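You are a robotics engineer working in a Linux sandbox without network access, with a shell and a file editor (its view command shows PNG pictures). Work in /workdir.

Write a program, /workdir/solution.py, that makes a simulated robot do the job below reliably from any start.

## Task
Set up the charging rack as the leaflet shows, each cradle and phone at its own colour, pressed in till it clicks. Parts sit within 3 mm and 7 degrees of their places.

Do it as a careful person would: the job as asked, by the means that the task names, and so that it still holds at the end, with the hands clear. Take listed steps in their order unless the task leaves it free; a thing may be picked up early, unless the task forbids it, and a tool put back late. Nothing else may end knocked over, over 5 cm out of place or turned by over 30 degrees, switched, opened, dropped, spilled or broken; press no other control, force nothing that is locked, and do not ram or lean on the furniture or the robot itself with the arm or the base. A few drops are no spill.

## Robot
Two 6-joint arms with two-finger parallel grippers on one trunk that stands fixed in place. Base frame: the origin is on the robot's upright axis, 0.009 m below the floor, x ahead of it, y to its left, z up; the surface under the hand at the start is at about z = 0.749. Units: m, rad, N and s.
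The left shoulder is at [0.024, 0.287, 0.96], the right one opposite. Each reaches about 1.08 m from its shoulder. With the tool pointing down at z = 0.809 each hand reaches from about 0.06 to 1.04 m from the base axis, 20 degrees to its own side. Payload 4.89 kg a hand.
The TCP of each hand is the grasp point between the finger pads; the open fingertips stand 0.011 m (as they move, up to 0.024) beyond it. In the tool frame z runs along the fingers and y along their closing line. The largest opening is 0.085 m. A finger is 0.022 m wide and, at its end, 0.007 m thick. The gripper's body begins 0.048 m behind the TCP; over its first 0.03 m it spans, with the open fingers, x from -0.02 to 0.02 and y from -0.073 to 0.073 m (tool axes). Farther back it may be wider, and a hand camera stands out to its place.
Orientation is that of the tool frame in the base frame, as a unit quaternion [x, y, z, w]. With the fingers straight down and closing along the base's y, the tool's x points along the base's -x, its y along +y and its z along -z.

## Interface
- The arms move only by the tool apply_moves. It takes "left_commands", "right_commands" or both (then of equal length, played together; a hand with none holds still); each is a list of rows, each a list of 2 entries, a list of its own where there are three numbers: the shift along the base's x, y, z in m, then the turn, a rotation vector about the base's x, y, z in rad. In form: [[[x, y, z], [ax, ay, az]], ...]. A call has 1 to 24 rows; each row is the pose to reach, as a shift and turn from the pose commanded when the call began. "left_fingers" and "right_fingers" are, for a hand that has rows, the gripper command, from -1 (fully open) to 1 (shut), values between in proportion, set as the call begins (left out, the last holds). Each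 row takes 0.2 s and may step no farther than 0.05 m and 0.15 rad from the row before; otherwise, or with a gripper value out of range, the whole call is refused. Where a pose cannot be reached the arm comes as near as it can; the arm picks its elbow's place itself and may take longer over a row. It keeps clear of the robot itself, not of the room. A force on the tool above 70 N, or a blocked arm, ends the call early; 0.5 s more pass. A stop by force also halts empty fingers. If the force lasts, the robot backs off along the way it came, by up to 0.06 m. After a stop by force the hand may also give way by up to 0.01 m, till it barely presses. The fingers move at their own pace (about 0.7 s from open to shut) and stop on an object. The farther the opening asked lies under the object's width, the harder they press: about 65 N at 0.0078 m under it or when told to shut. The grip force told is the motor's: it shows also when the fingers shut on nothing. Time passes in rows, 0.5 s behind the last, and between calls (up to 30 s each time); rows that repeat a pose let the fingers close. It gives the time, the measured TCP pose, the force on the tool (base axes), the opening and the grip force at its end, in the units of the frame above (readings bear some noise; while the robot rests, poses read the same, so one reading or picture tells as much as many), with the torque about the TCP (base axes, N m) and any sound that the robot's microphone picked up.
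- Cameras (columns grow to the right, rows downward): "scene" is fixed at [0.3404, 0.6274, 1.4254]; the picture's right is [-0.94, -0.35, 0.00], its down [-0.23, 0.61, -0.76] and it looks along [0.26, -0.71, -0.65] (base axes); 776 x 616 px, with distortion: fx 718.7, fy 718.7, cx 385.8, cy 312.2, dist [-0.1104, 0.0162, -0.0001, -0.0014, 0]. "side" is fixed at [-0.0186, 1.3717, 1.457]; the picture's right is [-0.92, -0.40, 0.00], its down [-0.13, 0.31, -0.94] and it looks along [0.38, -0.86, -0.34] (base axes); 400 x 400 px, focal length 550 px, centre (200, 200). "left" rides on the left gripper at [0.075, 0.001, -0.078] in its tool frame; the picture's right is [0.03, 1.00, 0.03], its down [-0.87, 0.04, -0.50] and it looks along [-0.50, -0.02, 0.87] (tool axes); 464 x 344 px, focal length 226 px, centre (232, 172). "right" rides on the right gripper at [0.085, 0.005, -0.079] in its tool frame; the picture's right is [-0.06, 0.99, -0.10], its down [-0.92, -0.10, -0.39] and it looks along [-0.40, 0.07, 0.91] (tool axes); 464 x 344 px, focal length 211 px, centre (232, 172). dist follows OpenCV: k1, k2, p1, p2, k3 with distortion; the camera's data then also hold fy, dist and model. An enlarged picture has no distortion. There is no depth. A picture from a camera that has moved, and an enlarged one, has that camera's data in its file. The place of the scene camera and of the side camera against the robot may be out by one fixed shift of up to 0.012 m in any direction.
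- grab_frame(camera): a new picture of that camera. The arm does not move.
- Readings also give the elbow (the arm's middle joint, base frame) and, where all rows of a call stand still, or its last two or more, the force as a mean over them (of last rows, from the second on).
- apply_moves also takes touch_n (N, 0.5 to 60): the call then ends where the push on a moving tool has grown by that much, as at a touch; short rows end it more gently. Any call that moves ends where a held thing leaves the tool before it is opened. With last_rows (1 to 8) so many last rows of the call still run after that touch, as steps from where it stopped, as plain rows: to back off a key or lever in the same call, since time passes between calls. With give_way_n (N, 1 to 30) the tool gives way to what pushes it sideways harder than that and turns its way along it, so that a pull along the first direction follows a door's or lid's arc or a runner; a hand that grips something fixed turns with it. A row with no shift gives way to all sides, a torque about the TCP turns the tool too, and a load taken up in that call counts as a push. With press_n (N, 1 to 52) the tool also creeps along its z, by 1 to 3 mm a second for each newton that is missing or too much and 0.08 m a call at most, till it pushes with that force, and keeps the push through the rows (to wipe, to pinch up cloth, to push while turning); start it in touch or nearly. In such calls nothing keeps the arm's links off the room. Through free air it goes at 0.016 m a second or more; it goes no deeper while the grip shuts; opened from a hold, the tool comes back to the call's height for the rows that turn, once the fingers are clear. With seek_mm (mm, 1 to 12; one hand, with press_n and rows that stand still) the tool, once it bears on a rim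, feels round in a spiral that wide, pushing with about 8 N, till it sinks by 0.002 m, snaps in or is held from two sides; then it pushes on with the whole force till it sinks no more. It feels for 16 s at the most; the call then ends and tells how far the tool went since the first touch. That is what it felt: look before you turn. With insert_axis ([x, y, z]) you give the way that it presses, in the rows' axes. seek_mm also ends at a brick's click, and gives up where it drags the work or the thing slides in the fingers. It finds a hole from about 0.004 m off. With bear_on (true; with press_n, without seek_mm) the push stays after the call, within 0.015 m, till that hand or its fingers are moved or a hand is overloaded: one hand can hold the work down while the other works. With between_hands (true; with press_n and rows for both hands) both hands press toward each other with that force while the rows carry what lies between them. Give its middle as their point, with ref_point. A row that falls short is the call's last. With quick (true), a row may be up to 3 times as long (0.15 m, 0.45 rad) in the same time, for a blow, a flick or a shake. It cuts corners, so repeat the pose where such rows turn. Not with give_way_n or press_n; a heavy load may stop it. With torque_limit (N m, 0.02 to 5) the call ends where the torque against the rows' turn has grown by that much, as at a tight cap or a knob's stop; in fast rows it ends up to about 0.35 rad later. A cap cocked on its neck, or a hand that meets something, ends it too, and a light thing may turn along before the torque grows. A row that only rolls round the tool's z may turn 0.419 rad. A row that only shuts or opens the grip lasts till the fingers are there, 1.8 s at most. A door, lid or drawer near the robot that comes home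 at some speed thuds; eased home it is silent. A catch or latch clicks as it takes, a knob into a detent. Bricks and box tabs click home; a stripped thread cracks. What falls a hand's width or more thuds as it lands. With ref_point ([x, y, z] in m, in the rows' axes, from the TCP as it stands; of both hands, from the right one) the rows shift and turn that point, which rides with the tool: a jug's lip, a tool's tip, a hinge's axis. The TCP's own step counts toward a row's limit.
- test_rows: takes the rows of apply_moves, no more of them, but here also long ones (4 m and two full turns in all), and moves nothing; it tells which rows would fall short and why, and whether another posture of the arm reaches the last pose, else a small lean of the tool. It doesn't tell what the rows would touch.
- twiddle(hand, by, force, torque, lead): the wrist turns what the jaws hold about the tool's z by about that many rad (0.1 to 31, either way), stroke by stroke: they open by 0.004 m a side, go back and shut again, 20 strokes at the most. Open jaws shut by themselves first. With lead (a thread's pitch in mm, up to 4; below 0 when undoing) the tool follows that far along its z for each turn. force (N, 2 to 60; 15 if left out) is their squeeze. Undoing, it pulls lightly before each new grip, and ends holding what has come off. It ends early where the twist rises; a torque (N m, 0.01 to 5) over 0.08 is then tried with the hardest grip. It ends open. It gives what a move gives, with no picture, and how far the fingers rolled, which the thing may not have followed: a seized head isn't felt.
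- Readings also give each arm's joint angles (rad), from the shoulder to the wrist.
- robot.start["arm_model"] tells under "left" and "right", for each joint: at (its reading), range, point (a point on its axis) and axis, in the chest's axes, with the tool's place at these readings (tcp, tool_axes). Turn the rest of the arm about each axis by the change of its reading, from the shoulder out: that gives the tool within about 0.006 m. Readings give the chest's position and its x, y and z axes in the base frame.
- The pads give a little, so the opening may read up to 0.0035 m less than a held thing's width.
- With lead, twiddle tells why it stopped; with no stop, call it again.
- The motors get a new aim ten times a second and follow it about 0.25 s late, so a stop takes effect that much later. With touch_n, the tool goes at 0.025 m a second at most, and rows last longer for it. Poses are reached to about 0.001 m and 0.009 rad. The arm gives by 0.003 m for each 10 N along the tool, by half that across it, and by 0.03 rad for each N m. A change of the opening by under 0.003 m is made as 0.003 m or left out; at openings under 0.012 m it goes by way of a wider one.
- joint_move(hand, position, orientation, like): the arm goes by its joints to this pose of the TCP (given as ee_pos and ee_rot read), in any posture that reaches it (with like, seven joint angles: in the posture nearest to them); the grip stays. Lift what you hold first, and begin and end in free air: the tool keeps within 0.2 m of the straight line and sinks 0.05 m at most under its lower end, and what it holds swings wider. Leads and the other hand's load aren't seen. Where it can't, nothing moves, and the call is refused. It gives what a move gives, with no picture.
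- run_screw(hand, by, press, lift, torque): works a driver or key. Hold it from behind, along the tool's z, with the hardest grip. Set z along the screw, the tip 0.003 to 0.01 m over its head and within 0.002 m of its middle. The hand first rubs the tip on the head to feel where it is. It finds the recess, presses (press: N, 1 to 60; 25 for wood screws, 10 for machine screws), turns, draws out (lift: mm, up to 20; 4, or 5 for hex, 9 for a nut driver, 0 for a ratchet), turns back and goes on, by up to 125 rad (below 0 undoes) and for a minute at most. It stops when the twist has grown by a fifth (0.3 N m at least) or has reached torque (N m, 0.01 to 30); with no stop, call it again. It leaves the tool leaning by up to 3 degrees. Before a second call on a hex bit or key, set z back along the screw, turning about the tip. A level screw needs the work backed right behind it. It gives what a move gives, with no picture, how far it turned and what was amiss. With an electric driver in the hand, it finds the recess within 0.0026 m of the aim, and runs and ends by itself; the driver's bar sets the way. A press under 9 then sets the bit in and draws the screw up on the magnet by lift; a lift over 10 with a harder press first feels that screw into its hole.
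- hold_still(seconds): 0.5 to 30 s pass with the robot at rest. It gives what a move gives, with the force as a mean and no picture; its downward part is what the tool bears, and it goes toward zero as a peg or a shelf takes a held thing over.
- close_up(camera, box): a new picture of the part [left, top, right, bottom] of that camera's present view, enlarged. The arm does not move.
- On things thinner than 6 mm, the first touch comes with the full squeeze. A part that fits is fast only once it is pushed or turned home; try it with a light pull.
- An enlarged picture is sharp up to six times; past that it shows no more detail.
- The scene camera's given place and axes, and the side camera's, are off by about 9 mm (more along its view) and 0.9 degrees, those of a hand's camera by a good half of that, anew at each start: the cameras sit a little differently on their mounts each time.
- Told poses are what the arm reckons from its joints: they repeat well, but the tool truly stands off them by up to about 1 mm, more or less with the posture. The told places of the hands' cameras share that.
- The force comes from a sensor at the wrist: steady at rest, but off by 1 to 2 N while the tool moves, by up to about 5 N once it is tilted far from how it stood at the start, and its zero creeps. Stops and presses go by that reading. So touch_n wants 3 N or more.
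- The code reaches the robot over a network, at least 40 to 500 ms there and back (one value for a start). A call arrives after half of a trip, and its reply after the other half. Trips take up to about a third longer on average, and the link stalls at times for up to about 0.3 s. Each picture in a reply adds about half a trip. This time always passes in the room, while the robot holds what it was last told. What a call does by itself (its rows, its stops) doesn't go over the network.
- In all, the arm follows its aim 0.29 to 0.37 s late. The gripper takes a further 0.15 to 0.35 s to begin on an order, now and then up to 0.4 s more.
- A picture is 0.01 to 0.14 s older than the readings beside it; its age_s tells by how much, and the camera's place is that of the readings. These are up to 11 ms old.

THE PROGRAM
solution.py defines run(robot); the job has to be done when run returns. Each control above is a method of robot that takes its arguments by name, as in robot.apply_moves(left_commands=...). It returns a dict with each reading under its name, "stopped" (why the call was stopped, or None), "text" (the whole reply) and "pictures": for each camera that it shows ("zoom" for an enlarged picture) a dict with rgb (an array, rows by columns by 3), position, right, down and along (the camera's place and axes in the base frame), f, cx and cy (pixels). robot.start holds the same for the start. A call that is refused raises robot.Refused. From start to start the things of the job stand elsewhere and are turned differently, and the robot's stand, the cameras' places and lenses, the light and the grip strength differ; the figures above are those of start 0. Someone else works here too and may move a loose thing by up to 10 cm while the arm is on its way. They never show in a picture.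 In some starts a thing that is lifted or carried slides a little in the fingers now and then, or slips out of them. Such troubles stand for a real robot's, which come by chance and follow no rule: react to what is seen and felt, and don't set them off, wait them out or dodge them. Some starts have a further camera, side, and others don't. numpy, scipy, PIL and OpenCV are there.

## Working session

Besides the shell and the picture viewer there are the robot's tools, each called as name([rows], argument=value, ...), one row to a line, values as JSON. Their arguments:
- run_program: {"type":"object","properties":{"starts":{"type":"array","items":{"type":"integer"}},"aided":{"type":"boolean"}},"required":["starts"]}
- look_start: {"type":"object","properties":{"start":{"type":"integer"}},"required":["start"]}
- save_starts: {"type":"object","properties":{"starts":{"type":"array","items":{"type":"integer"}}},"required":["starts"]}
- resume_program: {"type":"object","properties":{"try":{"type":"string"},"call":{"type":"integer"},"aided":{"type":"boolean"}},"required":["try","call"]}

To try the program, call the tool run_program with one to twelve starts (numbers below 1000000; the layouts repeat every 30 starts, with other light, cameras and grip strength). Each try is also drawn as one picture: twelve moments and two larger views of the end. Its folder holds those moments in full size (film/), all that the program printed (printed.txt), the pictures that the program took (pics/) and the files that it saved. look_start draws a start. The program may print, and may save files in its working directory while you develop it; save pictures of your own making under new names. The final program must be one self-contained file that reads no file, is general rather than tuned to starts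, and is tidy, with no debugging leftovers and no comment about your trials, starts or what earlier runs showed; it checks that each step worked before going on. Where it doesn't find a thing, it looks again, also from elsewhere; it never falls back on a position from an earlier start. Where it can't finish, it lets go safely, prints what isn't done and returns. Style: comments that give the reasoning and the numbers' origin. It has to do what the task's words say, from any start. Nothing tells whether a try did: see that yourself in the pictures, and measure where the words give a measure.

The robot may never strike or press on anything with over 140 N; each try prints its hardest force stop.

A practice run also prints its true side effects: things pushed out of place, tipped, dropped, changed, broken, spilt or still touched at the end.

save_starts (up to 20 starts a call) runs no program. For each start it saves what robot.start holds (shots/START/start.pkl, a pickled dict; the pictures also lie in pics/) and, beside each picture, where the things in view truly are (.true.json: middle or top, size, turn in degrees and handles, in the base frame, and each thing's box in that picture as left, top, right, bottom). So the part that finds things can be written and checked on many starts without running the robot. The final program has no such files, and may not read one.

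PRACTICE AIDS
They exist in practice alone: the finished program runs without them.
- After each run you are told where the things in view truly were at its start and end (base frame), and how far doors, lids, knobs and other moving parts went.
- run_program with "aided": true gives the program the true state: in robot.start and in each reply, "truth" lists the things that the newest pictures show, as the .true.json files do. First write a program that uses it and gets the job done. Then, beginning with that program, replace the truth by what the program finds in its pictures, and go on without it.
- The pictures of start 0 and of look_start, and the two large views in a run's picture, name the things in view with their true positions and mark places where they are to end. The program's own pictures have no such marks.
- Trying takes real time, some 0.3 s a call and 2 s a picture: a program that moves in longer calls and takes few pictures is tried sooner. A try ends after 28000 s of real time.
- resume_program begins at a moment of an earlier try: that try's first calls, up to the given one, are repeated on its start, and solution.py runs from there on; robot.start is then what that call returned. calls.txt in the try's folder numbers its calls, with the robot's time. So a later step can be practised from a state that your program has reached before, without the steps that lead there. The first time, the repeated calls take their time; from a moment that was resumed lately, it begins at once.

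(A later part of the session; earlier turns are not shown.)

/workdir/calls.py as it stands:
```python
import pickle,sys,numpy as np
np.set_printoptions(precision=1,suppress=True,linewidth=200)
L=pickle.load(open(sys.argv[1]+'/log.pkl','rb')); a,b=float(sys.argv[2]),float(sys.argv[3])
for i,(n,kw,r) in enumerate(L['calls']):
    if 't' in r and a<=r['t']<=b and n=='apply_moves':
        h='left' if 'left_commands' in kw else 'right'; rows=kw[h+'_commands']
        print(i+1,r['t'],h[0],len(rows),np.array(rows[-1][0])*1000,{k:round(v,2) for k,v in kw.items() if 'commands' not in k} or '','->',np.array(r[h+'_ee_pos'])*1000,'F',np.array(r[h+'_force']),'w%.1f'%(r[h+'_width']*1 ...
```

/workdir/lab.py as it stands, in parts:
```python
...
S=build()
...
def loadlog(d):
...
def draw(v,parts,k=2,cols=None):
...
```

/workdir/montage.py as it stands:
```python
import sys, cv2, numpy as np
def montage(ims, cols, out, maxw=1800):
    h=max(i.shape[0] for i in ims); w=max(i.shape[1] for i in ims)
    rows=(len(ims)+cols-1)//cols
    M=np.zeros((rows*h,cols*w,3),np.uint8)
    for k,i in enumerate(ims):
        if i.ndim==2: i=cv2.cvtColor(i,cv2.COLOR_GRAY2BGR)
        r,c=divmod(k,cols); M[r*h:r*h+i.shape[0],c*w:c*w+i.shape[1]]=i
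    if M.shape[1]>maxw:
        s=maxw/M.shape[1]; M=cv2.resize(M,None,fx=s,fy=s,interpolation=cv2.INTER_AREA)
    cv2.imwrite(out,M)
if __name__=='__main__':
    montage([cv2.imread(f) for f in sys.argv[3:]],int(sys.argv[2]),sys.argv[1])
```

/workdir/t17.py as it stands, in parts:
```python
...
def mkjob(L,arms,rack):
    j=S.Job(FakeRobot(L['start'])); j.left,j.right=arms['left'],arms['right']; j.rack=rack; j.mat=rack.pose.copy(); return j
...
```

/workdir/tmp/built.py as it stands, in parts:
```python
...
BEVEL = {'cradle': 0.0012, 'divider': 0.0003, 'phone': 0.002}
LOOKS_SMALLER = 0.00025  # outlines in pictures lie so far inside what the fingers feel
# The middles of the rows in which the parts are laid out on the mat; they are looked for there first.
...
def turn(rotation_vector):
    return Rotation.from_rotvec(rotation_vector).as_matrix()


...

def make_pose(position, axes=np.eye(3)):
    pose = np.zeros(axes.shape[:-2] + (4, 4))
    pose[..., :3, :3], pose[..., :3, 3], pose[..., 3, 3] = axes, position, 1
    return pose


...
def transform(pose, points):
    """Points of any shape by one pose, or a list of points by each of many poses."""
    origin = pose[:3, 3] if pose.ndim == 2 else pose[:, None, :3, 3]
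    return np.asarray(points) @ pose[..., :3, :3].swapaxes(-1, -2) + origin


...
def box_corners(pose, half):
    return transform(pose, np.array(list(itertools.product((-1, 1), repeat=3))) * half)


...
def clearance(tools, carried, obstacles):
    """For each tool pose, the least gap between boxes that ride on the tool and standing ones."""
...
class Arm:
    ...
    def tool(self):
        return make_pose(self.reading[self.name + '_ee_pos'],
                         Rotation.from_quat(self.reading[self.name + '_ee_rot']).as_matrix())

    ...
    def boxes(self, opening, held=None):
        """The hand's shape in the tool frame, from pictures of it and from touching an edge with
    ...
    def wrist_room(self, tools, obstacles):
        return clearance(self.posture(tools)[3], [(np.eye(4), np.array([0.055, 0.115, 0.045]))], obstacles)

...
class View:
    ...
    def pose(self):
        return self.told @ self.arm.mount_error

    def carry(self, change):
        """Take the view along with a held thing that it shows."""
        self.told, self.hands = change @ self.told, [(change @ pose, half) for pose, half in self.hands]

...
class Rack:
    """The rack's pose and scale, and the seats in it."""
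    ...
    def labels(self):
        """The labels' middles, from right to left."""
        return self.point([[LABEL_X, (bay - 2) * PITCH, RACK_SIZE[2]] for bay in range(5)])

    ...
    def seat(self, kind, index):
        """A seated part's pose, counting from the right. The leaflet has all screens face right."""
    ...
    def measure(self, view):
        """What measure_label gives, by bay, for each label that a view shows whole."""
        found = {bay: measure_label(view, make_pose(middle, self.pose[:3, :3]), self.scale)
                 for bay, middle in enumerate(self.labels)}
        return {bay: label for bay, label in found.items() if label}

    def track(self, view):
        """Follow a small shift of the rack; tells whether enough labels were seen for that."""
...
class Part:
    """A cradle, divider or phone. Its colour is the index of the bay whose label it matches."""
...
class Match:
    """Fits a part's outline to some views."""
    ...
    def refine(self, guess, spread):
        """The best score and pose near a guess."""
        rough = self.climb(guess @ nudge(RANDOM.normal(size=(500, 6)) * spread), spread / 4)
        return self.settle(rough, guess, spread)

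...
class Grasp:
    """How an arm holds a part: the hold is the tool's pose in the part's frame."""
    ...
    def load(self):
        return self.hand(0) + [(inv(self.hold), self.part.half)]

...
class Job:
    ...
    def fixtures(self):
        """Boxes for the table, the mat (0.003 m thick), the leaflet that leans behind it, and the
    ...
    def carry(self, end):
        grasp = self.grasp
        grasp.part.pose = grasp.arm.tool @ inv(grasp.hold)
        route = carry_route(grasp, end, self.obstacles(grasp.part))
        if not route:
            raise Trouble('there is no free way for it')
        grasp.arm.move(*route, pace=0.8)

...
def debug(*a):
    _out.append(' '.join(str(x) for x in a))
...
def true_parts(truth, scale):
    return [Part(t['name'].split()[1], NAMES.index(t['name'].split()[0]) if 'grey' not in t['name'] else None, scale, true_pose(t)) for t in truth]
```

```bash
cd /workdir && grep -A8 '^33[56]' runs/014_start45/debug.txt | grep -v merit| cut -c1-150; cat > t21.py <<'E'
# for each insertion try: aim error by truth = where the part was put relative to where it finally sits
from lab import *
import re
np.set_printoptions(precision=1,suppress=True,linewidth=250)
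for d in sys.argv[1:]:
    L,arms,views,rack=loadlog(d); print(d,'scale %.3f'%rack.scale, 'rack',rack.pose[:3,3]*1000,'%.0f'%np.degrees(rack.yaw))
    held=[l.strip() for l in open(d+'/debug.txt') if l.startswith('  held')]; pr=[l.split()[1] for l in open(d+'/debug.txt') if l.startswith('  proud')]
    k=0
    for i,v in enumerate(views):
        if v.tag!='watch/insert': continue
        o=views[i+1]; e=v.extra; kind,col,_=e['parts'][e['part']]; out=[]
        for w in (o,v):
            r=S.Rack(np.eye(4),0.048*rack.scale); r.pose=e['rack'].copy(); f=r.measure(w)
            dd=np.array([(x[0]-r.labels[b])@r.pose[:3,:3] for b,x in f.items()])
            out.append('%s %s'%(''.join(map(str,f)), dd.mean(0)[:2]*1000 if f else ''))
        print('%4.0f'%v.reading['t'],kind[0],col,e['arm'][0],'own',out[0],'| side',out[1],'|',held[k][5:26],'pr',pr[k]); k+=1
        if k>=min(len(pr),int(__import__('os').environ.get('N',18))): break
E
N=4 python3 t21.py runs/014_start45;  N=16 python3 t21.py runs/014_start35 runs/014_start49
```

```text
335.6 cradle for bay 2 from the right right cost 2.7 axis 1 [-0.3  0.  -1. ] 
  again 0.84 0.85 [-0.2  0.1 -0.3]
  held 0.85 [-1.2  0.  -0.5] [ 0.6 -1.7 -0. ]
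  proud 1.5 [] 
  pressed [-0.4  0.3  9.9] [ 0.2 -0.1 -0.5] [-0.5 -0.2 -6.9] []
  touch 0.6 tilt 14.999999999999998
  pressed [-2.6 -1.7 60.1] [-0.4 -3.5 -1.8] [ -3.3  -4.  -39.1] []
424.7 cradle for bay 3 from the right right cost 0.3 axis 0 [-0.  -0.3 -1. ] 
runs/014_start45 scale 0.939 rack [853.  104.  745.4] 3
 220 c 4 l own 1234 [-0.  -0.6] | side 234 [ 0.3 -0. ] | 0.81 [-0.1 -0.4  0.2] pr 1.4
 266 c 0 r own 12 [-0.1  0.1] | side 012 [-0.2  0.2] | 0.88 [ 0.7 -0.  -0.6] pr 0.5
 309 c 3 l own 01234 [-0.   0.1] | side 234 [0.1 0.6] | 0.76 [ 0.1  0.8 -0.1] pr 1.3
 377 c 1 r own 2 [ 0.1 -0.3] | side 0123 [ 0.5 -0.4] | 0.85 [-1.2  0.  -0.5] pr 1.5
runs/014_start35 scale 0.935 rack [868.6  84.3 746.2] 4
 188 c 0 r own 0123 [0.3 0.3] | side 012 [-0.8 -0.5] | 0.86 [-0.   1.5  0.2] pr 7.6
 196 c 0 r own 0123 [-0.3 -0.1] | side 012 [-1.3 -1. ] | 0.86 [-0.2  0.5 -0.3] pr 6.5
 204 c 0 r own 0123 [0.1 0.1] | side 012 [-0.9 -0.7] | 0.86 [-0.  -0.5  0.7] pr 8.1
 212 c 0 r own 0123 [ 0.1 -0.2] | side 012 [-1. -1.] | 0.85 [-0.1 -0.1 -0.4] pr 1.7
 248 c 1 r own 01234 [-0.2 -0.1] | side 0123 [-1.3 -1.1] | 0.86 [-0.2  0.4  0.5] pr 5.2
 256 c 1 r own 01234 [0.3 0.1] | side 0123 [-0.9 -1. ] | 0.84 [ 0.  -0.1  0.3] pr 2.0
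 309 c 3 r own 1234 [-0.  -0.4] | side 01234 [-1.1 -0.9] | 0.87 [ 0.1  1.5 -0.7] pr 5.7
 317 c 3 r own 1234 [ 0.2 -0.3] | side 01234 [-1.  -1.3] | 0.87 [-0.1  0.9  1.3] pr 8.0
 325 c 3 r own 1234 [0.2 0. ] | side 01234 [-1.3 -0.5] | 0.85 [-0.  -0.8 -0.1] pr 8.1
 333 c 3 r own 1234 [-0.2  0. ] | side 01234 [-1.2 -0.8] | 0.86 [-0.  -0.1 -0.1] pr 2.2
 368 c 2 r own 01234 [-0. -0.] | side 0123 [-1.2 -0.4] | 0.87 [-0.1  0.8  0. ] pr 8.1
 376 c 2 r own 01234 [0.  0.1] | side 0123 [-1.2 -0.2] | 0.88 [ 0.1 -0.3  0.1] pr 1.9
 448 c 4 l own 234 [-1.1 -0.2] | side 234 [-0.1 -0.3] | 0.86 [ 0.   1.9 -3.6] pr -0.1
 489 d None l own 0123 [-0.4 -0.2] | side 0123 [0.2 0.1] | 0.56 [-0.3  0.5  0.7] pr -0.1
 530 d None l own 01234 [0.1 0. ] | side 0123 [0.7 0.2] | 0.52 [-0.2 -0.2 -0. ] pr -0.4
 628 d None l own 01234 [-0.8 -0.6] | side 01234 [ 0.4 -0.2] | 0.49 [-0.2 -1.8  0.2] pr -0.3
runs/014_start49 scale 0.982 rack [563.   15.7 736.4] 11
 212 c 0 r own 012 [-0.7  0.2] | side 012 [-0.5  0.7] | 0.85 [ 0.4 -0.3 -1. ] pr -0.9
 248 c 1 r own 01234 [-0. -0.] | side 012 [-0.1  0.7] | 0.84 [ 0.2 -0.4 -1.2] pr -1.4
 285 c 2 r own 01234 [-0.  -0.1] | side 0123 [0.1 0.1] | 0.87 [ 0.1 -0.3 -1.2] pr -1.3
 318 c 3 r own 01234 [-0.1  0.2] | side 01234 [0.2 0.4] | 0.86 [ 0.   0.9 -0.5] pr -0.8
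 354 c 4 r own 0 [ 0.7 -0.9] | side 01234 [ 0.5 -0.7] | 0.86 [ 1.8  0.  -0.6] pr -1.3
 395 d None l own 0123 [-1.   0.3] | side 01234 [0.3 0.6] | 0.50 [-0.2 -0.8 -5.1] pr 8.1
 403 d None l own 0123 [-0.3  0. ] | side 01234 [0.9 0.4] | 0.53 [-0.1  0.2 -2.9] pr 5.3
 412 d None l own 0123 [0.3 0. ] | side 01234 [1.2 0.4] | 0.54 [-0.1  0.4  1.9] pr -0.8
 456 d None l own 01234 [-0.1 -0. ] | side 0123 [ 0.8 -0.3] | 0.40 [-0.1  0.1  0.8] pr 0.1
 501 d None l own 01234 [ 0.1 -0. ] | side 01234 [ 1.1 -0. ] | 0.54 [-0.2 -0.6 -1. ] pr -0.1
 540 d None l own 01234 [0.1 0.3] | side 234 [0.9 0.2] | 0.61 [-0.1 -1.   1.1] pr 0.0
 585 d None l own 1234 [-0.3 -0.1] | side 234 [ 0.6 -0.3] | 0.58 [-0.1 -0.4  0.1] pr 7.1
 594 d None l own 1234 [-0.  0.] | side 234 [1.2 0.1] | 0.51 [-0.2  0.2  1.2] pr 1.0
 639 d None l own 234 [-0.1 -0. ] | side 234 [1. 0.] | 0.78 [0.1 0.2 0.5] [  pr 0.0
 689 p 0 r own 01234 [0.4 0.1] | side 012 [0.5 0.3] | 0.70 [-0.1 -0.4  0.2] pr 0.8
 744 p 1 r own 01234 [-0.  -0.1] | side 012 [0.1 0.2] | 0.72 [ 0.  -0.2 -0.8] pr 0.6
```

```bash
cd /workdir && cat > t22.py <<'E'
# held-fit variants against truth: error of (part - seat) in seat axes
from lab import *
np.set_printoptions(precision=2,suppress=True,linewidth=250)
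inv=np.linalg.inv
def align(r,w):
    f=r.measure(w)
    if f: w.carry(S.make_pose(np.mean([r.labels[b]-x[0] for b,x in f.items()],0)))
def job(d):
    L,arms,views,rack=loadlog(d); out=[]
    for i,v in enumerate(views):
        if v.tag=='look_round/survey' and sum(p is not None for p in v.extra['places'])>=12: break
        if v.tag!='watch/insert': continue
        o=views[i+1]; e=v.extra
        parts=[S.Part(k,c,rack.scale,p) for k,c,p in e['parts']]; p=parts[e['part']]; arm=arms[e['arm']]; arm.reading=v.reading
        g=S.Grasp(p,arm,e['hold']); guess=arm.tool@inv(g.hold)
        def near(T,x):
            c=[t for t in T or [] if t['name'].split()[1]==p.kind and np.linalg.norm(t['centre']-x)<0.02]
            return np.array(c[0]['centre']) if c else None
        now=near(v.truth+o.truth,guess[:3,3]); nxt=[w for w in views[i+2:] if w.extra['places'][e['part']] is not None]
        if now is None or not nxt: continue
        idx=nxt[0].extra['places'][e['part']]; r=S.Rack(np.eye(4),0.048*rack.scale); r.pose=e['rack'].copy()
        later=[x for x in (near(w.truth,r.seat(p.kind,idx)[:3,3]) for w in nxt[:4]) if x is not None]
        if not later: continue
        true=(now-later[0])@r.seat(p.kind,idx)[:3,:3]; res=[]; keep=[(w.told.copy(),w.hands) for w in (v,o)]
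        for var in VARS:
            for w,k in zip((v,o),keep): w.told,w.hands=k
            r.pose=e['rack'].copy(); any(r.track(w) for w in (o,v)); S.VIEW_OFF=0.0004
            if var>=1: align(r,v); align(r,o)
            if var==2: S.VIEW_OFF=0.0002
            p.pose=guess; m=S.Match(p,[v,o],[r]+[q for q in parts if q is not p and q.pose is not None]); sp=g.spread
            if var==3: sp=np.maximum(sp,[0.0006]*3+[0]*3)
            sc,pose=m.refine(guess,sp); res.append((inv(r.seat(p.kind,idx))@pose)[:3,3]-true)
        out.append((d[-2:],v.reading['t'],p.kind,g.axis,np.array(res)*1000))
    return out
VARS=(0,1,2,3)
if __name__=='__main__':
    cv2.setNumThreads(1)
    from multiprocessing import Pool
    with Pool(2) as P: R=sum(P.map(job,sorted(glob.glob(sys.argv[1]))),[])
    pickle.dump(R,open('tmp/t22.pkl','wb'))
    for k in S.ROWS:
      for ax in (0,1):
        A=np.array([r[4] for r in R if r[2]==k and r[3]==ax])
        if len(A):
          for j,var in enumerate(VARS): print(k,ax,len(A),var,'mean',A[:,j].mean(0),'rms',np.sqrt((A[:,j]**2).mean(0)),'max',np.abs(A[:,j]).max(0))
E
export OMP_NUM_THREADS=1; time python3 t22.py 'runs/014_start*'
```

```text
cradle 0 64 0 mean [-0.19 -0.09 -0.27] rms [0.5  0.69 0.91] max [1.13 1.8  2.54]
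cradle 0 64 1 mean [-0.19  0.16 -0.46] rms [0.5  0.55 0.74] max [1.14 1.42 2.13]
cradle 0 64 2 mean [-0.19  0.18 -0.5 ] rms [0.48 0.54 0.76] max [1.09 1.49 2.18]
cradle 0 64 3 mean [-0.22  0.17 -0.46] rms [0.48 0.55 0.73] max [1.1  1.43 2.16]
cradle 1 7 0 mean [-0.38  0.02  0.07] rms [0.99 0.63 1.01] max [1.8  1.01 1.28]
cradle 1 7 1 mean [-0.23  0.04  0.04] rms [0.74 0.65 0.9 ] max [1.81 1.   1.36]
cradle 1 7 2 mean [-0.31  0.03  0.15] rms [0.77 0.64 0.91] max [1.87 1.   1.48]
cradle 1 7 3 mean [-0.23  0.07  0.02] rms [0.7  0.6  0.89] max [1.7  0.88 1.32]
divider 0 80 0 mean [-0.01  0.36  0.08] rms [0.62 0.74 0.79] max [2.13 2.   2.94]
divider 0 80 1 mean [ 0.    0.43 -0.08] rms [0.61 0.79 0.67] max [2.06 1.8  3.44]
divider 0 80 2 mean [ 0.01  0.44 -0.08] rms [0.6  0.81 0.68] max [2.08 1.86 3.34]
divider 0 80 3 mean [ 0.02  0.41 -0.04] rms [0.73 0.79 0.72] max [2.38 1.9  3.23]
divider 1 7 0 mean [-0.78  0.09 -0.23] rms [1.12 0.44 0.54] max [1.36 0.89 0.84]
divider 1 7 1 mean [-0.79  0.09 -0.25] rms [1.13 0.44 0.56] max [1.34 0.88 0.84]
divider 1 7 2 mean [-0.77  0.09 -0.23] rms [1.13 0.45 0.58] max [1.38 0.91 0.88]
divider 1 7 3 mean [-0.77  0.1  -0.23] rms [1.14 0.52 0.59] max [1.4  1.01 0.89]
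phone 0 54 0 mean [ 0.    0.25 -0.12] rms [0.63 0.67 0.99] max [1.91 1.5  2.23]
phone 0 54 1 mean [-0.01  0.3  -0.2 ] rms [0.63 0.53 0.87] max [1.91 0.99 2.3 ]
phone 0 54 2 mean [-0.    0.29 -0.2 ] rms [0.62 0.53 0.86] max [1.91 1.02 2.17]
phone 0 54 3 mean [ 0.06  0.32 -0.14] rms [0.63 0.55 0.92] max [1.96 1.13 2.65]
phone 1 2 0 mean [-0.19 -0.2   0.22] rms [0.56 0.34 0.22] max [0.72 0.48 0.23]
phone 1 2 1 mean [-0.34 -0.19  0.28] rms [0.5  0.35 0.29] max [0.7  0.48 0.34]
phone 1 2 2 mean [-0.35 -0.19  0.46] rms [0.52 0.34 0.52] max [0.73 0.47 0.7 ]
phone 1 2 3 mean [-0.33 -0.16  0.27] rms [0.48 0.28 0.28] max [0.68 0.39 0.33]
real	2m8.858s
user	4m7.888s
sys	0m4.409s
```

```bash
cd /workdir && cat > t23.py <<'E'
import pickle,sys,glob,numpy as np
np.set_printoptions(precision=0,suppress=True,linewidth=200)
for d in sorted(sum((glob.glob(g) for g in sys.argv[1:]),[])):
    try: L=pickle.load(open(d+'/log.pkl','rb'))
    except Exception: continue
    C=[c for c in L['calls'] if c[0]=='apply_moves']
    for (n0,k0,r0),(n,kw,r) in zip(C,C[1:]):
        h='left' if 'left_commands' in kw else 'right'
        if r['stopped'] and 'held thing left' in r['stopped'] and r0[h+'_width']-r[h+'_width']>0.002:
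            row=int(r['stopped'].split('row ')[1].split()[0]); rows=kw[h+'_commands']
            print(d[5:],r0['t'],r['t'],'w%.0f'%(r0[h+'_width']*1000),'prev',[k for k in k0 if 'commands' not in k],'row',row,len(rows),np.array(rows[max(row-3,0)][0])*1000,(np.array(r[h+'_ee_pos'])-r0[h+'_ee_pos'])*1000,r.get('heard'))
E
python3 t23.py 'runs/01*'
```

```text
Traceback (most recent call last):
  File "/workdir/t23.py", line 6, in <module>
    C=[c for c in L['calls'] if c[0]=='apply_moves']
                  ~^^^^^^^^^
KeyError: 'calls'
```

```bash
cd /workdir && sed -i "s/L\['calls'\] if/L.get('calls',[]) if/" t23.py && python3 t23.py 'runs/01*'; grep -A22 '^50[12]' runs/014_start40/debug.txt | grep -v merit| cut -c1-130; python3 calls.py runs/014_start40 562 590 | cut -c1-150
```

```text
013_start12 539.9 541.7 w4 prev ['left_fingers'] row 6 13 [ 1. -0. 58.] [ 3. -3. 59.] None
013_start12 954.2 959.4 w60 prev ['right_fingers'] row 6 22 [-0. 40. 35.] [-0. 67. 35.] None
014_start33 256.5 258.6 w13 prev [] row 3 3 [1. 0. 7.] [1. 1. 0.] None
014_start33 326.9 327.8 w15 prev [] row 1 2 [ 0.  0. 10.] [ 0. -1.  4.] None
014_start35 560.4 562.1 w4 prev ['left_fingers'] row 6 20 [ 0.  0. 88.] [-1. -5. 89.] None
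014_start40 244.4 246.9 w23 prev ['right_fingers'] row 9 11 [114. -67.  44.] [159. -94.  43.] None
014_start40 521.3 523.0 w4 prev ['left_fingers'] row 5 14 [ 0.  0. 75.] [-0. -1. 88.] None
501.5 divider left cost -0.3 axis 0 [ 0.  0. -1.] 
  again 0.58 0.55 [-0.7  0.1 -0. ]
   STOP 523.0 stopped in row 5 (left hand): the held thing left the tool; the commanded pose is now the measured one
  TROUBLE stopped in row 5 (left hand): the held thing left the tool; the commanded pose is now the measured one
  review divider None 0.43 0.2 0.3
  review divider None 0.53 0.4 0.3
  review divider None 0.42 0.4 0.5
  search divider 0.41 [315.4 198.8 776. ] [-13.8   0.   99. ]
562.5 divider left cost -0.3 axis 0 [ 0.  0. -1.] 
  again 0.57 0.57 [-0. -0.  0.]
  TROUBLE the fingers did not get round it
  search divider 0.17 [298.  168.6 801.6] False
  search divider 0.39 [ 396.  -125.4  775.5] [  0.   0. 100.]
660.7 divider left cost -0.4 axis 0 [ 0.  0. -1.] 
  again 0.45 0.54 [ 0.6 -0.  -0. ]
  TROUBLE the fingers did not get round it
  search divider 0.24 [ 390.7 -155.9  784.6] False
  search divider 0.41 [354.5  31.3 775.8] [ -0.  -0. 100.]
740.9 divider left cost -0.3 axis 0 [ 0.  0. -1.] 
  again 0.45 0.50 [-0.6  0.  -0. ]
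  TROUBLE the fingers did not get round it
  search divider 0.40 [350.6   6.7 774.2] [-42.5   1.6  90.5]
801.1 divider left cost -0.4 axis 0 [ 0.  0. -1.] 
268 562.5 l 6 [-37.5  53.4 -11.7]  -> [ 565.4  291.9 1000.6] F [-1.5  0.   0.5] w85.2  
270 571.3 l 3 [0 0 0] {'left_fingers': 0.68} -> [ 565.5  291.8 1000.5] F [-1.5 -0.8  0.6] w14.1  
271 576.6 l 22 [-154.3  -58.   -16.5]  -> [410.9 234.  984.3] F [-1.  -0.5  0.7] w14.1  
272 581.9 l 22 [ -86.7  -32.6 -140.5]  -> [324.2 201.5 843.8] F [-0.9 -0.7  0.3] w14.1  
274 583.5 l 1 [-0.1 -0.4 -5.2]  -> [324.2 201.  838.7] F [-2.  -0.5  0.5] w14.1  
275 585.9 l 8 [ -4.9  -1.2 -35.8] {'touch_n': 5} -> [319.2 199.8 802.3] F [-0.9 -0.6  0.3] w14.1  
276 587.8 l 3 [0 0 0] {'left_fingers': 1.0} -> [319.3 199.8 802.4] F [-0.7 -0.6  0.1] w0.0  
277 589.7 l 3 [0 0 0] {'left_fingers': 0.68} -> [319.3 199.8 802.4] F [-0.7 -0.6  0.4] w14.1  
```

```bash
cd /workdir && cat > t24.py <<'E'
from lab import *
d=sys.argv[1]; t=float(sys.argv[2])
L,arms,views,rack=loadlog(d)
V=[v for v in views if v.tag.startswith('look_round') and v.reading['t']>t][:7]
for x in V[0].truth:
    if x['tilt']>1: print(x)
ims=[]
for v in V:
    parts=[S.Part(k,c,rack.scale,p) for k,c,p in v.extra['parts'] if p is not None]
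    ims.append(draw(v,parts,1))
print([i.shape for i in ims])
ims.append(ims[0]*0)
ims=[cv2.resize(i,(464,344),interpolation=cv2.INTER_AREA) for i in ims]
cv2.imwrite('tmp/a.png',np.vstack([np.hstack(ims[:4]),np.hstack(ims[4:])]))
E
python3 t24.py runs/014_start40 523
```

```text
{'name': 'grey divider', 'centre': [0.503, 0.202, 0.783], 'size': [0.004, 0.076, 0.057], 'yaw': -165.0, 'tilt': 5, 'foot_top_z': [0.755, 0.812]}
[(344, 464, 3), (344, 464, 3), (344, 464, 3), (344, 464, 3), (344, 464, 3), (344, 464, 3), (344, 464, 3)]
```

View /workdir/tmp/a.png

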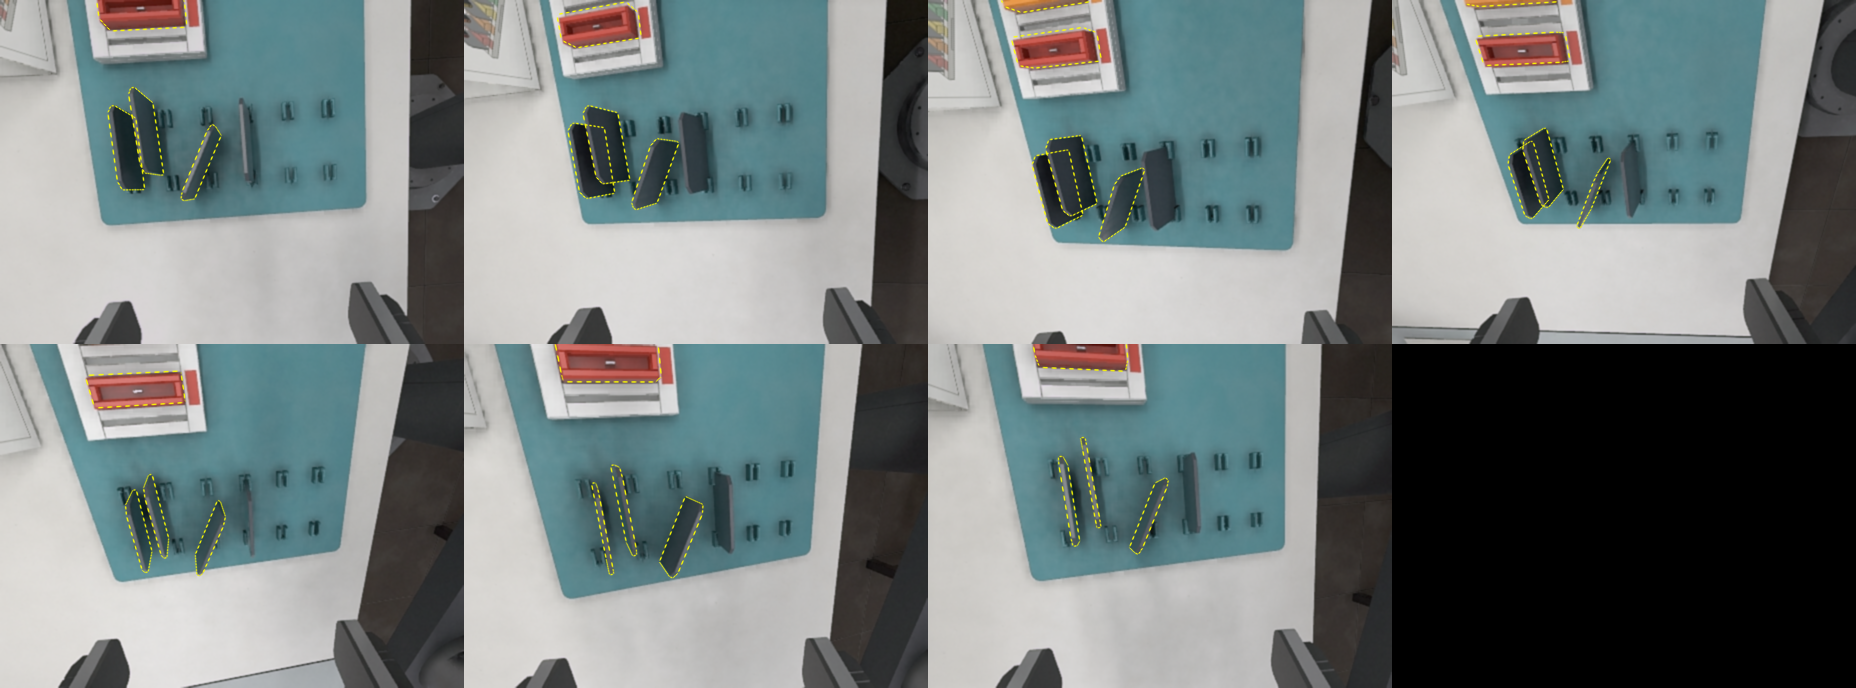

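```bash
cd /workdir && cat > t25.py <<'E'
# hard stops: what does the collision model say at the stop pose?
from lab import *
from t17 import mkjob
np.set_printoptions(precision=0,suppress=True,linewidth=200)
for d in sorted(glob.glob(sys.argv[1])):
    L,arms,views,rack=loadlog(d); j=mkjob(L,arms,rack)
    for i,(n,kw,r) in enumerate(L['calls']):
        if n=='apply_moves' and r['stopped'] and 'asked' not in r['stopped'] and 'held thing' not in r['stopped']:
            a=arms['left' if 'left_commands' in kw else 'right']; a.reading=a.partner.reading=r
            T={}
            for v in views:
                if v.reading['t']<r['t'] and v.truth and len(v.truth)>=12: T=v.truth
            obs={t['name']+str(k):p.box for k,(t,p) in enumerate(zip(T,S.true_parts(T,rack.scale)))}; obs.update(table=j.fixtures[0],leaflet=j.fixtures[2],rack=rack.box)
            h=min((S.clearance(a.tool[None],a.boxes(a.opening),[b])[0],k) for k,b in obs.items()); w=min((a.wrist_room(a.tool[None],[b])[0],k) for k,b in obs.items())
            print(d[-2:],i+1,r['t'],a.name[0],S.transform(np.linalg.inv(j.mat),a.tool[:3,3])*1000,a.tool[:3,2]*100,'w%.0f'%(a.opening*1000),'hand %.0f %s wrist %.0f %s'%(h[0]*1000,h[1],w[0]*1000,w[1]),r['stopped'].split('): ')[1][:58])
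E
python3 t25.py 'runs/014*'
```

```text
30 736 1520.7 r [-348. -164.  257.] [ 20.  -4. -98.] w85 hand 50 green cradle12 wrist 50 green cradle12 the arm was blocked (forearm on something outside); the co
31 521 1005.0 l [  1.  89. 166.] [-14. -19. -97.] w20 hand -3 red phone7 wrist 50 green cradle12 the force on the tool passed its limit at 112 N (the readi
31 708 1390.1 r [-361. -188.  259.] [ 21.  -5. -98.] w85 hand 50 green cradle12 wrist 50 green cradle12 the arm was blocked (forearm on something outside); the co
33 908 1954.7 r [  2.  87. 165.] [-25. -10. -96.] w22 hand -3 red phone7 wrist 50 green cradle12 the force on the tool passed its limit at 107 N (the readi
33 1040 2303.4 r [ -1.  87. 159.] [ -3. -14. -99.] w28 hand -0 red phone7 wrist 50 green cradle12 the force on the tool passed its limit at 98 N (the readin
34 580 1158.7 l [ -6. -50. 161.] [-48.   2. -88.] w69 hand -5 pink phone15 wrist 50 green cradle12 the force on the tool passed its limit at 87 N (the readin
34 616 1260.5 l [ 36.  33. 132.] [-67. -16. -73.] w23 hand -11 orange phone9 wrist 50 green cradle12 the force on the tool passed its limit at 107 N (the readi
34 687 1424.7 l [-15.  49. 153.] [ 11.  18. -98.] w31 hand 7 red phone7 wrist 50 green cradle12 the force on the tool passed its limit at 83 N (the readin
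35 617 1213.1 l [ -6.  55. 148.] [ -6.  15. -99.] w31 hand -2 red phone7 wrist 50 green cradle12 the force on the tool passed its limit at 70 N (the readin
35 747 1484.5 l [  8.  30. 167.] [  5. -18. -98.] w13 hand -2 orange phone9 wrist 50 green cradle12 the force on the tool passed its limit at 95 N (the readin
42 1768 4620.0 r [-124.   69.  224.] [ 13.  -3. -99.] w85 hand 50 green cradle12 wrist 50 green cradle12 the force on the tool passed its limit at 70 N (the readin
45 633 1412.1 l [  2.  30. 168.] [ -3. -14. -99.] w14 hand -2 orange phone9 wrist 50 green cradle12 the force on the tool passed its limit at 88 N (the readin
```

```bash
cd /workdir && python3 - <<'E'
import pickle,numpy as np
np.set_printoptions(precision=2,suppress=True,linewidth=200)
for d,k in (('30',736),('31',708),('42',1768)):
    L=pickle.load(open('runs/014_start%s/log.pkl'%d,'rb')); print(d,L['rack'][0][:3,3])
    for n,kw,r in L['calls'][k-4:k]:
        if n=='apply_moves':
            for h in ('left','right'):
              if h+'_commands' in kw or r['stopped']: print(r['t'],h,np.array(r[h+'_ee_pos']),np.array(r[h+'_joint angles']),np.array(r[h+'_elbow']), np.array(kw.get(h+'_commands',[[0]])[-1][0]))
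print(L['start']['arm_model']['right']['range'])
E
tail -12 runs/014_start30/debug.txt | cut -c1-150
```

```text
30 [ 0.63 -0.06  0.75]
1518.4 right [ 0.28 -0.14  1.02] [ 0.62 -0.34  0.    2.2   1.9   1.71  2.41] [-0.06 -0.5   1.36] [-0.09  0.02 -0.  ]
1520.7 left [0.42 0.42 1.05] [-0.38 -0.37  0.    2.11  1.74  1.57 -0.38] [-0.08  0.36  1.36] 0
1520.7 right [ 0.25 -0.14  1.01] [ 0.67 -0.46  0.    2.3   1.99  1.73  2.44] [-0.09 -0.53  1.34] [-0.06 -0.04 -0.01]
31 [ 0.67 -0.07  0.74]
1388.7 right [ 0.31 -0.15  1.  ] [ 0.55 -0.3   0.    2.21  1.95  1.71  2.37] [-0.05 -0.48  1.37] [-0.09  0.02 -0.  ]
1390.1 left [0.42 0.42 1.05] [-0.38 -0.37  0.    2.1   1.74  1.57 -0.39] [-0.08  0.36  1.36] 0
1390.1 right [ 0.28 -0.17  1.  ] [ 0.57 -0.46  0.    2.35  2.04  1.72  2.38] [-0.1  -0.52  1.34] [-0.07 -0.03 -0.01]
42 [0.9  0.03 0.75]
4613.1 left [0.81 0.15 0.86] [ 0.1   0.82  0.    1.16  1.98  1.31 -1.51] [0.37 0.38 1.25] [ 0.    0.   -0.03]
4614.4 left [0.81 0.15 0.88] [ 0.09  0.8   0.    1.14  1.94  1.3  -1.51] [0.36 0.38 1.25] [0.   0.   0.02]
4618.4 right [0.77 0.11 0.96] [ 0.52  1.05  0.    0.46  1.58  1.66 -2.23] [ 0.38 -0.23  1.17] [ 0. -0.  0.]
4620.0 left [0.81 0.15 0.84] [ 0.09  0.91  0.    1.02  1.81  1.29 -1.54] [0.39 0.38 1.22] 0
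4620.0 right [0.77 0.11 0.98] [ 0.51  1.05  0.    0.44  1.58  1.66 -2.08] [ 0.38 -0.24  1.17] [ 0.01 -0.01  0.  ]
[[-2.96706, 2.96706], [-1.65806, 1.95477], [0.0, 0.0], [0.03491, 2.86234], [-1.15192, 4.76475], [-2.96706, 2.96706], [-3.05433, 3.05433]]
    ~~~~~~~~^^^^^^^^^^^^^^^^^^^^^^^^^^^^^^^^^^^^^^^^^^^^^^^^^^^^^^^^
  File "solution.py", line 1066, in aim
    arm.travel(end, min(self.safe_height, end[2, 3]), rest=3)
    ~~~~~~~~~~^^^^^^^^^^^^^^^^^^^^^^^^^^^^^^^^^^^^^^^^^^^^^^^
  File "solution.py", line 350, in travel
    self.move(*ends, end, **options)
    ~~~~~~~~~^^^^^^^^^^^^^^^^^^^^^^^
  File "solution.py", line 301, in move
    raise Trouble(stopped)
<run_path>.Trouble: stopped in row 4 (right hand): the arm was blocked (forearm on something outside); the commanded pose is now the measured one

real 1386.0661823749542
```

```bash
cd /workdir && ls runs/014_start30/film | head -20; python3 -c "
import cv2
a=cv2.imread('runs/014_start30/film.png'); print(a.shape)
"
```

```text
00_0s.png
01_39s.png
02_98s.png
03_154s.png
04_253s.png
05_353s.png
06_556s.png
07_764s.png
08_951s.png
09_1117s.png
10_1386s.png
11_1526s.png
(1000, 1280, 3)
```

View /workdir/runs/014_start30/film.png

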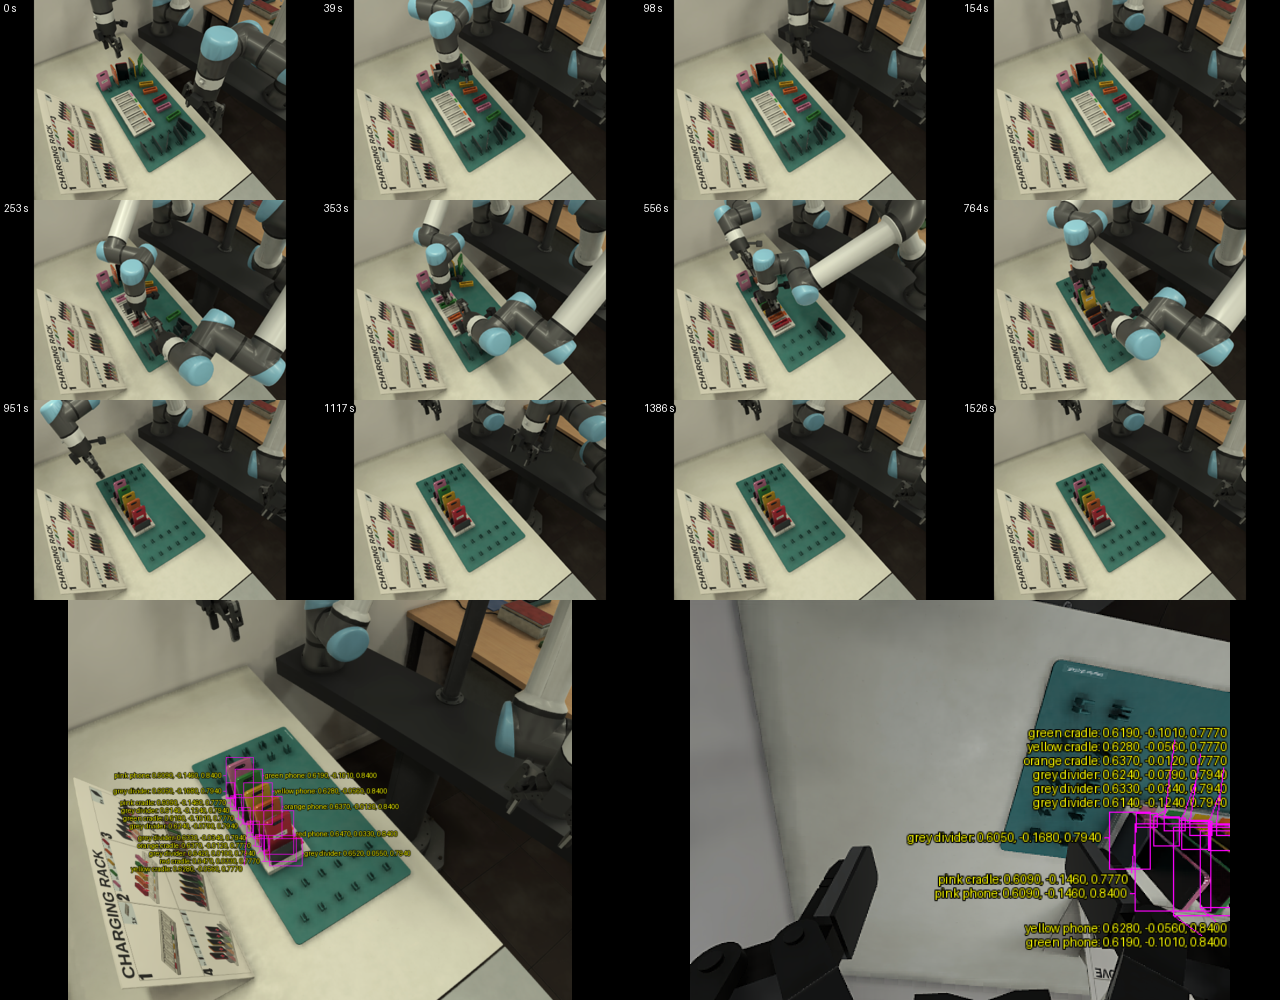

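```bash
cd /workdir && cat util.py | head -20; cat > t26.py <<'E'
from lab import *
from util import load
ims=[]
for s in range(20):
    st,T=load(s); p=st['pictures']['scene']
    xs=np.arange(1.2,-0.2,-0.005); ys=np.arange(0.7,-1.2,-0.005)
    P=np.dstack([*np.meshgrid(xs,ys,indexing='ij'),np.full((len(xs),len(ys)),0.745)])
    q=(P-p['position'])@np.column_stack([p['right'],p['down'],p['along']]); u=q[...,:2]/q[...,2:]; r2=(u**2).sum(2,keepdims=True)
    k=p.get('dist',[0]*5); u=u*(1+k[0]*r2+k[1]*r2**2)*p['f']+(p['cx'],p['cy']); u[q[...,2]<0.05]=-9
    im=cv2.remap(p['rgb'][...,::-1],np.float32(u),None,cv2.INTER_LINEAR).copy()
    for y in (-0.6,-0.8,-1.0): cv2.line(im,(int((0.7-y)/0.005),0),(int((0.7-y)/0.005),400),(0,0,255),1)
    cv2.circle(im,(140,240),3,(0,255,255),-1); cv2.putText(im,str(s),(3,18),0,0.6,(0,255,255),2); ims.append(im)
cv2.imwrite('tmp/a.png',np.vstack([np.hstack(ims[i:i+5]) for i in range(0,20,5)]))
E
python3 t26.py
```

```text
import json,pickle,glob,numpy as np
np.set_printoptions(precision=4,suppress=True,linewidth=200)
def load(s):
    st=pickle.load(open(f'/workdir/shots/{s}/start.pkl','rb'))
    T={}
    for f in glob.glob(f'/workdir/shots/{s}/pics/*.true.json'):
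        for t in json.load(open(f))['things']:
            T[(t['name'],tuple(t.get('centre',[])))]=t
    return st,list(T.values())
```

View /workdir/tmp/a.png

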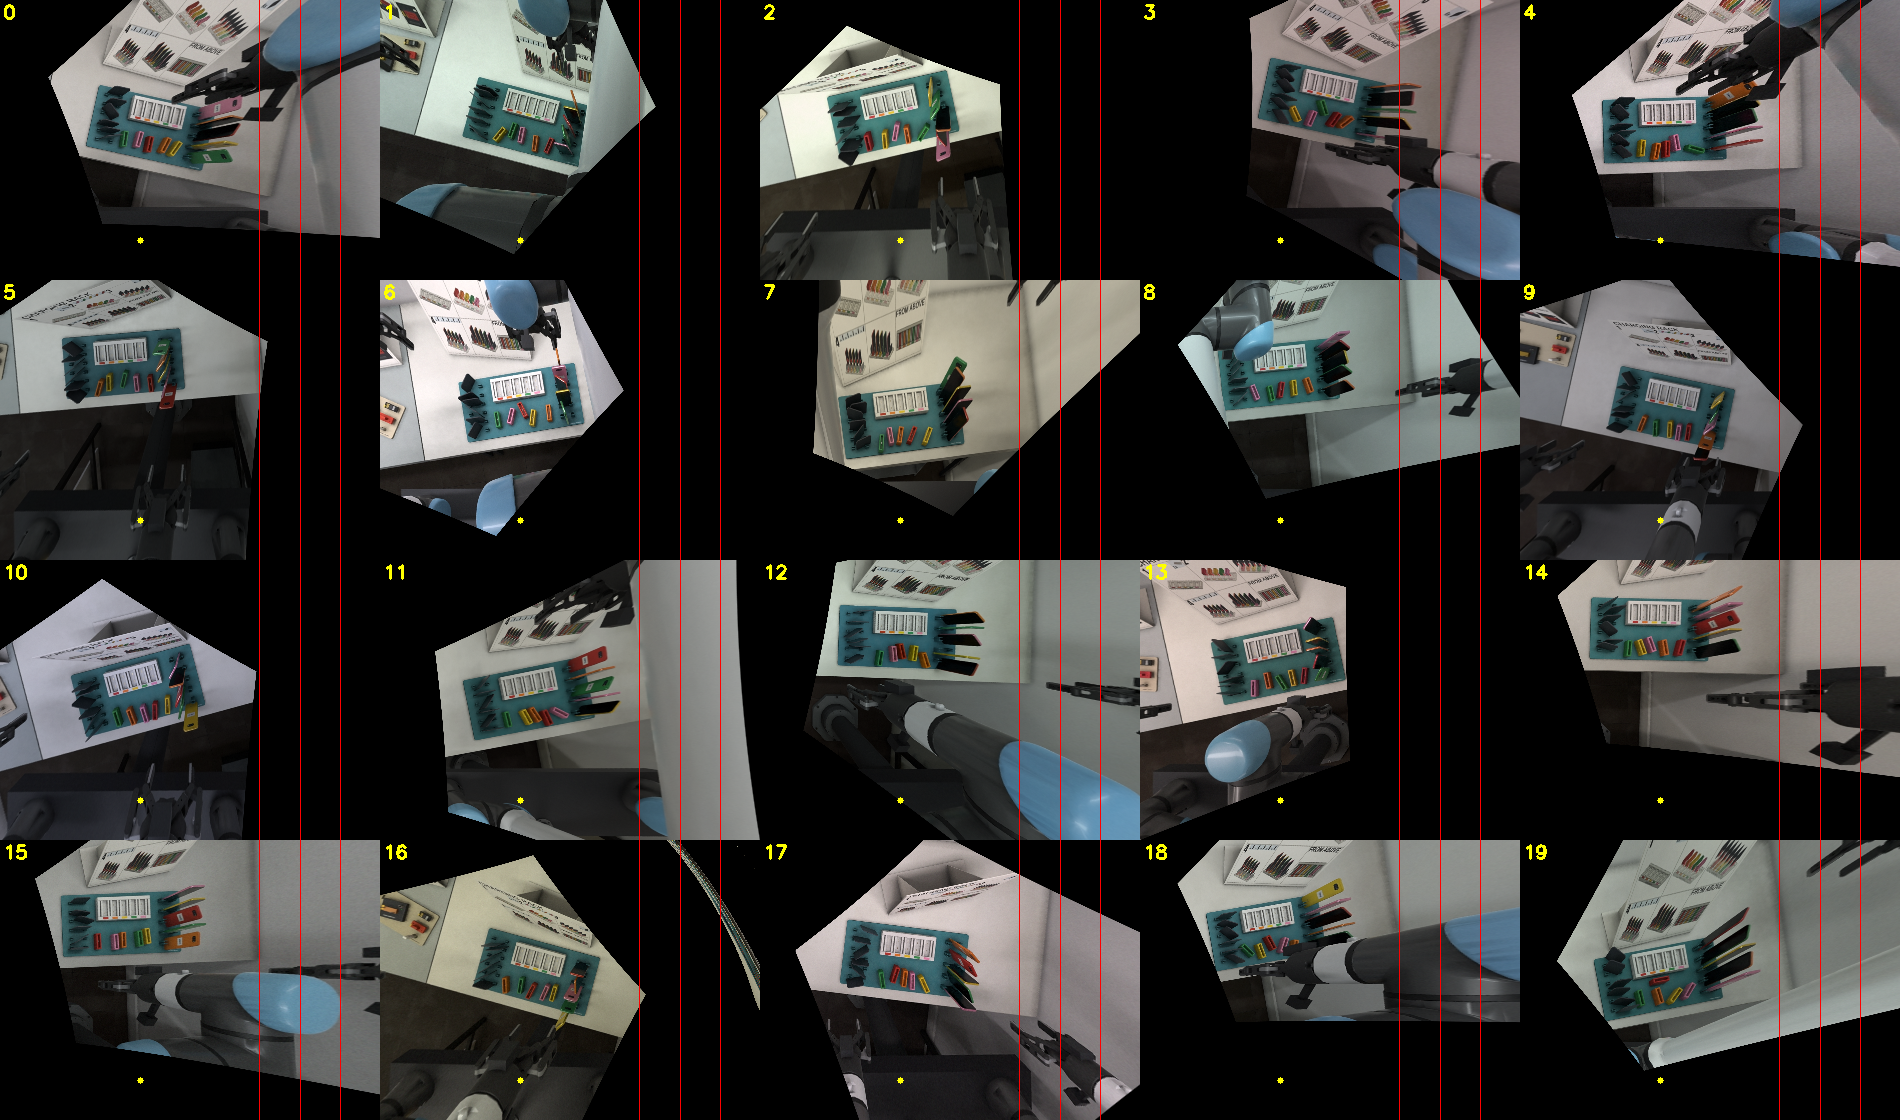

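```bash
cd /workdir && cat > t27.py <<'E'
from lab import *
np.set_printoptions(precision=2,suppress=True,linewidth=200)
def fk(m,q):
    T=np.eye(4); out=[]
    for p,a,d in zip(np.array(m['point']),np.array(m['axis']),np.array(q)-m['at']):
        out.append(S.transform(T,p)); R=S.turn(a*d); T=T@S.make_pose(p-R@p,R)
    return np.array(out+[S.transform(T,m['tcp'])])
if __name__=='__main__':
  for d in sorted(glob.glob(sys.argv[1])):
    L,arms,views,rack=loadlog(d); I=np.linalg.inv(rack.pose); m=L['start']['arm_model']['right']; a=arms['right']
    end=min([v.reading['t'] for v in views if v.tag=='look_round/survey']+[9e9]) if len(sys.argv)<3 else 9e9
    R=[L['start']]+[r for n,kw,r in L['calls'] if 'right_commands' in kw and r['t']<end]; Y=[]
    for r in R:
        a.reading=r; P=fk(m,r['right_joint angles'])+r['chest position']
        Y.append(np.r_[S.transform(I,P)[[3,4,5],1],min(S.transform(I,S.box_corners(*b))[:,1].min() for b in a.standing_boxes)]+0.65)
    Y=np.array(Y); print(d[-3:],'robot',I[:2,3],'yaw %.0f'%np.degrees(rack.yaw),'start',Y[0],'min',Y.min(0),[R[k]['t'] for k in Y.argmin(0)])
  print(np.array(m['point']),a.wrist_aside,a.wrist_ahead,a.length)
E
python3 t27.py 'runs/014*'; python3 t27.py 'runs/014*3[01]' a | head -2
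```

```text
t30 robot [-0.63 -0.08] yaw -12 start [0.2  0.32 0.44 0.4 ] min [0.13 0.14 0.27 0.17] [165.1, 153.6, 612.4, 146.7]
t31 robot [-0.67 -0.1 ] yaw -14 start [0.17 0.28 0.4  0.36] min [0.12 0.13 0.26 0.17] [159.2, 148.4, 148.4, 145.1]
t33 robot [-0.81  0.07] yaw -12 start [0.33 0.22 0.35 0.24] min [0.28 0.16 0.28 0.17] [174.1, 171.5, 171.5, 171.5]
t34 robot [-0.61  0.03] yaw 2 start [0.26 0.22 0.34 0.25] min [0.24 0.16 0.28 0.16] [163.1, 160.5, 160.5, 118.4]
t35 robot [-0.87 -0.02] yaw 4 start [0.23 0.31 0.43 0.38] min [0.18 0.11 0.23 0.1 ] [488.9, 409.1, 548.5, 568.9]
t38 robot [-0.8   0.08] yaw 8 start [0.3  0.28 0.41 0.33] min [0.25 0.16 0.28 0.18] [154.9, 154.9, 154.9, 149.6]
t40 robot [-0.63  0.15] yaw 15 start [0.39 0.3  0.42 0.32] min [0.31 0.18 0.29 0.18] [168.0, 165.3, 165.3, 165.3]
t42 robot [-0.89 -0.07] yaw -2 start [0.17 0.18 0.31 0.23] min [0.16 0.09 0.21 0.1 ] [178.2, 630.6, 911.9, 172.3]
t44 robot [-0.9 -0.1] yaw -2 start [0.15 0.25 0.37 0.32] min [0.13 0.06 0.18 0.07] [494.1, 354.0, 354.0, 137.0]
t45 robot [-0.86 -0.06] yaw 3 start [0.19 0.27 0.4  0.34] min [0.14 0.08 0.19 0.07] [504.4, 771.4, 771.4, 287.8]
t47 robot [-0.71 -0.07] yaw -8 start [0.21 0.32 0.44 0.39] min [0.16 0.12 0.24 0.14] [152.0, 568.8, 568.8, 40.5]
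t49 robot [-0.56  0.09] yaw 11 start [0.32 0.32 0.45 0.37] min [0.28 0.17 0.28 0.17] [411.8, 163.2, 163.2, 119.4]
[[ 0.06 -0.42  0.  ]
 [ 0.03 -0.28  0.  ]
 [ 0.03 -0.28  0.  ]
 [ 0.07 -0.41  0.42]
 [ 0.45 -0.34  0.35]
 [ 0.43 -0.21  0.35]
 [ 0.53 -0.2   0.25]] 0.13407816 0.09991722999999995 0.8169040355710666
t30 robot [-0.63 -0.08] yaw -12 start [0.2  0.32 0.44 0.4 ] min [0.04 0.14 0.27 0.17] [1520.7, 1161.1, 1161.1, 1161.1]
t31 robot [-0.67 -0.1 ] yaw -14 start [0.17 0.28 0.4  0.36] min [0.03 0.13 0.26 0.17] [1390.1, 148.4, 148.4, 1395.3]
```

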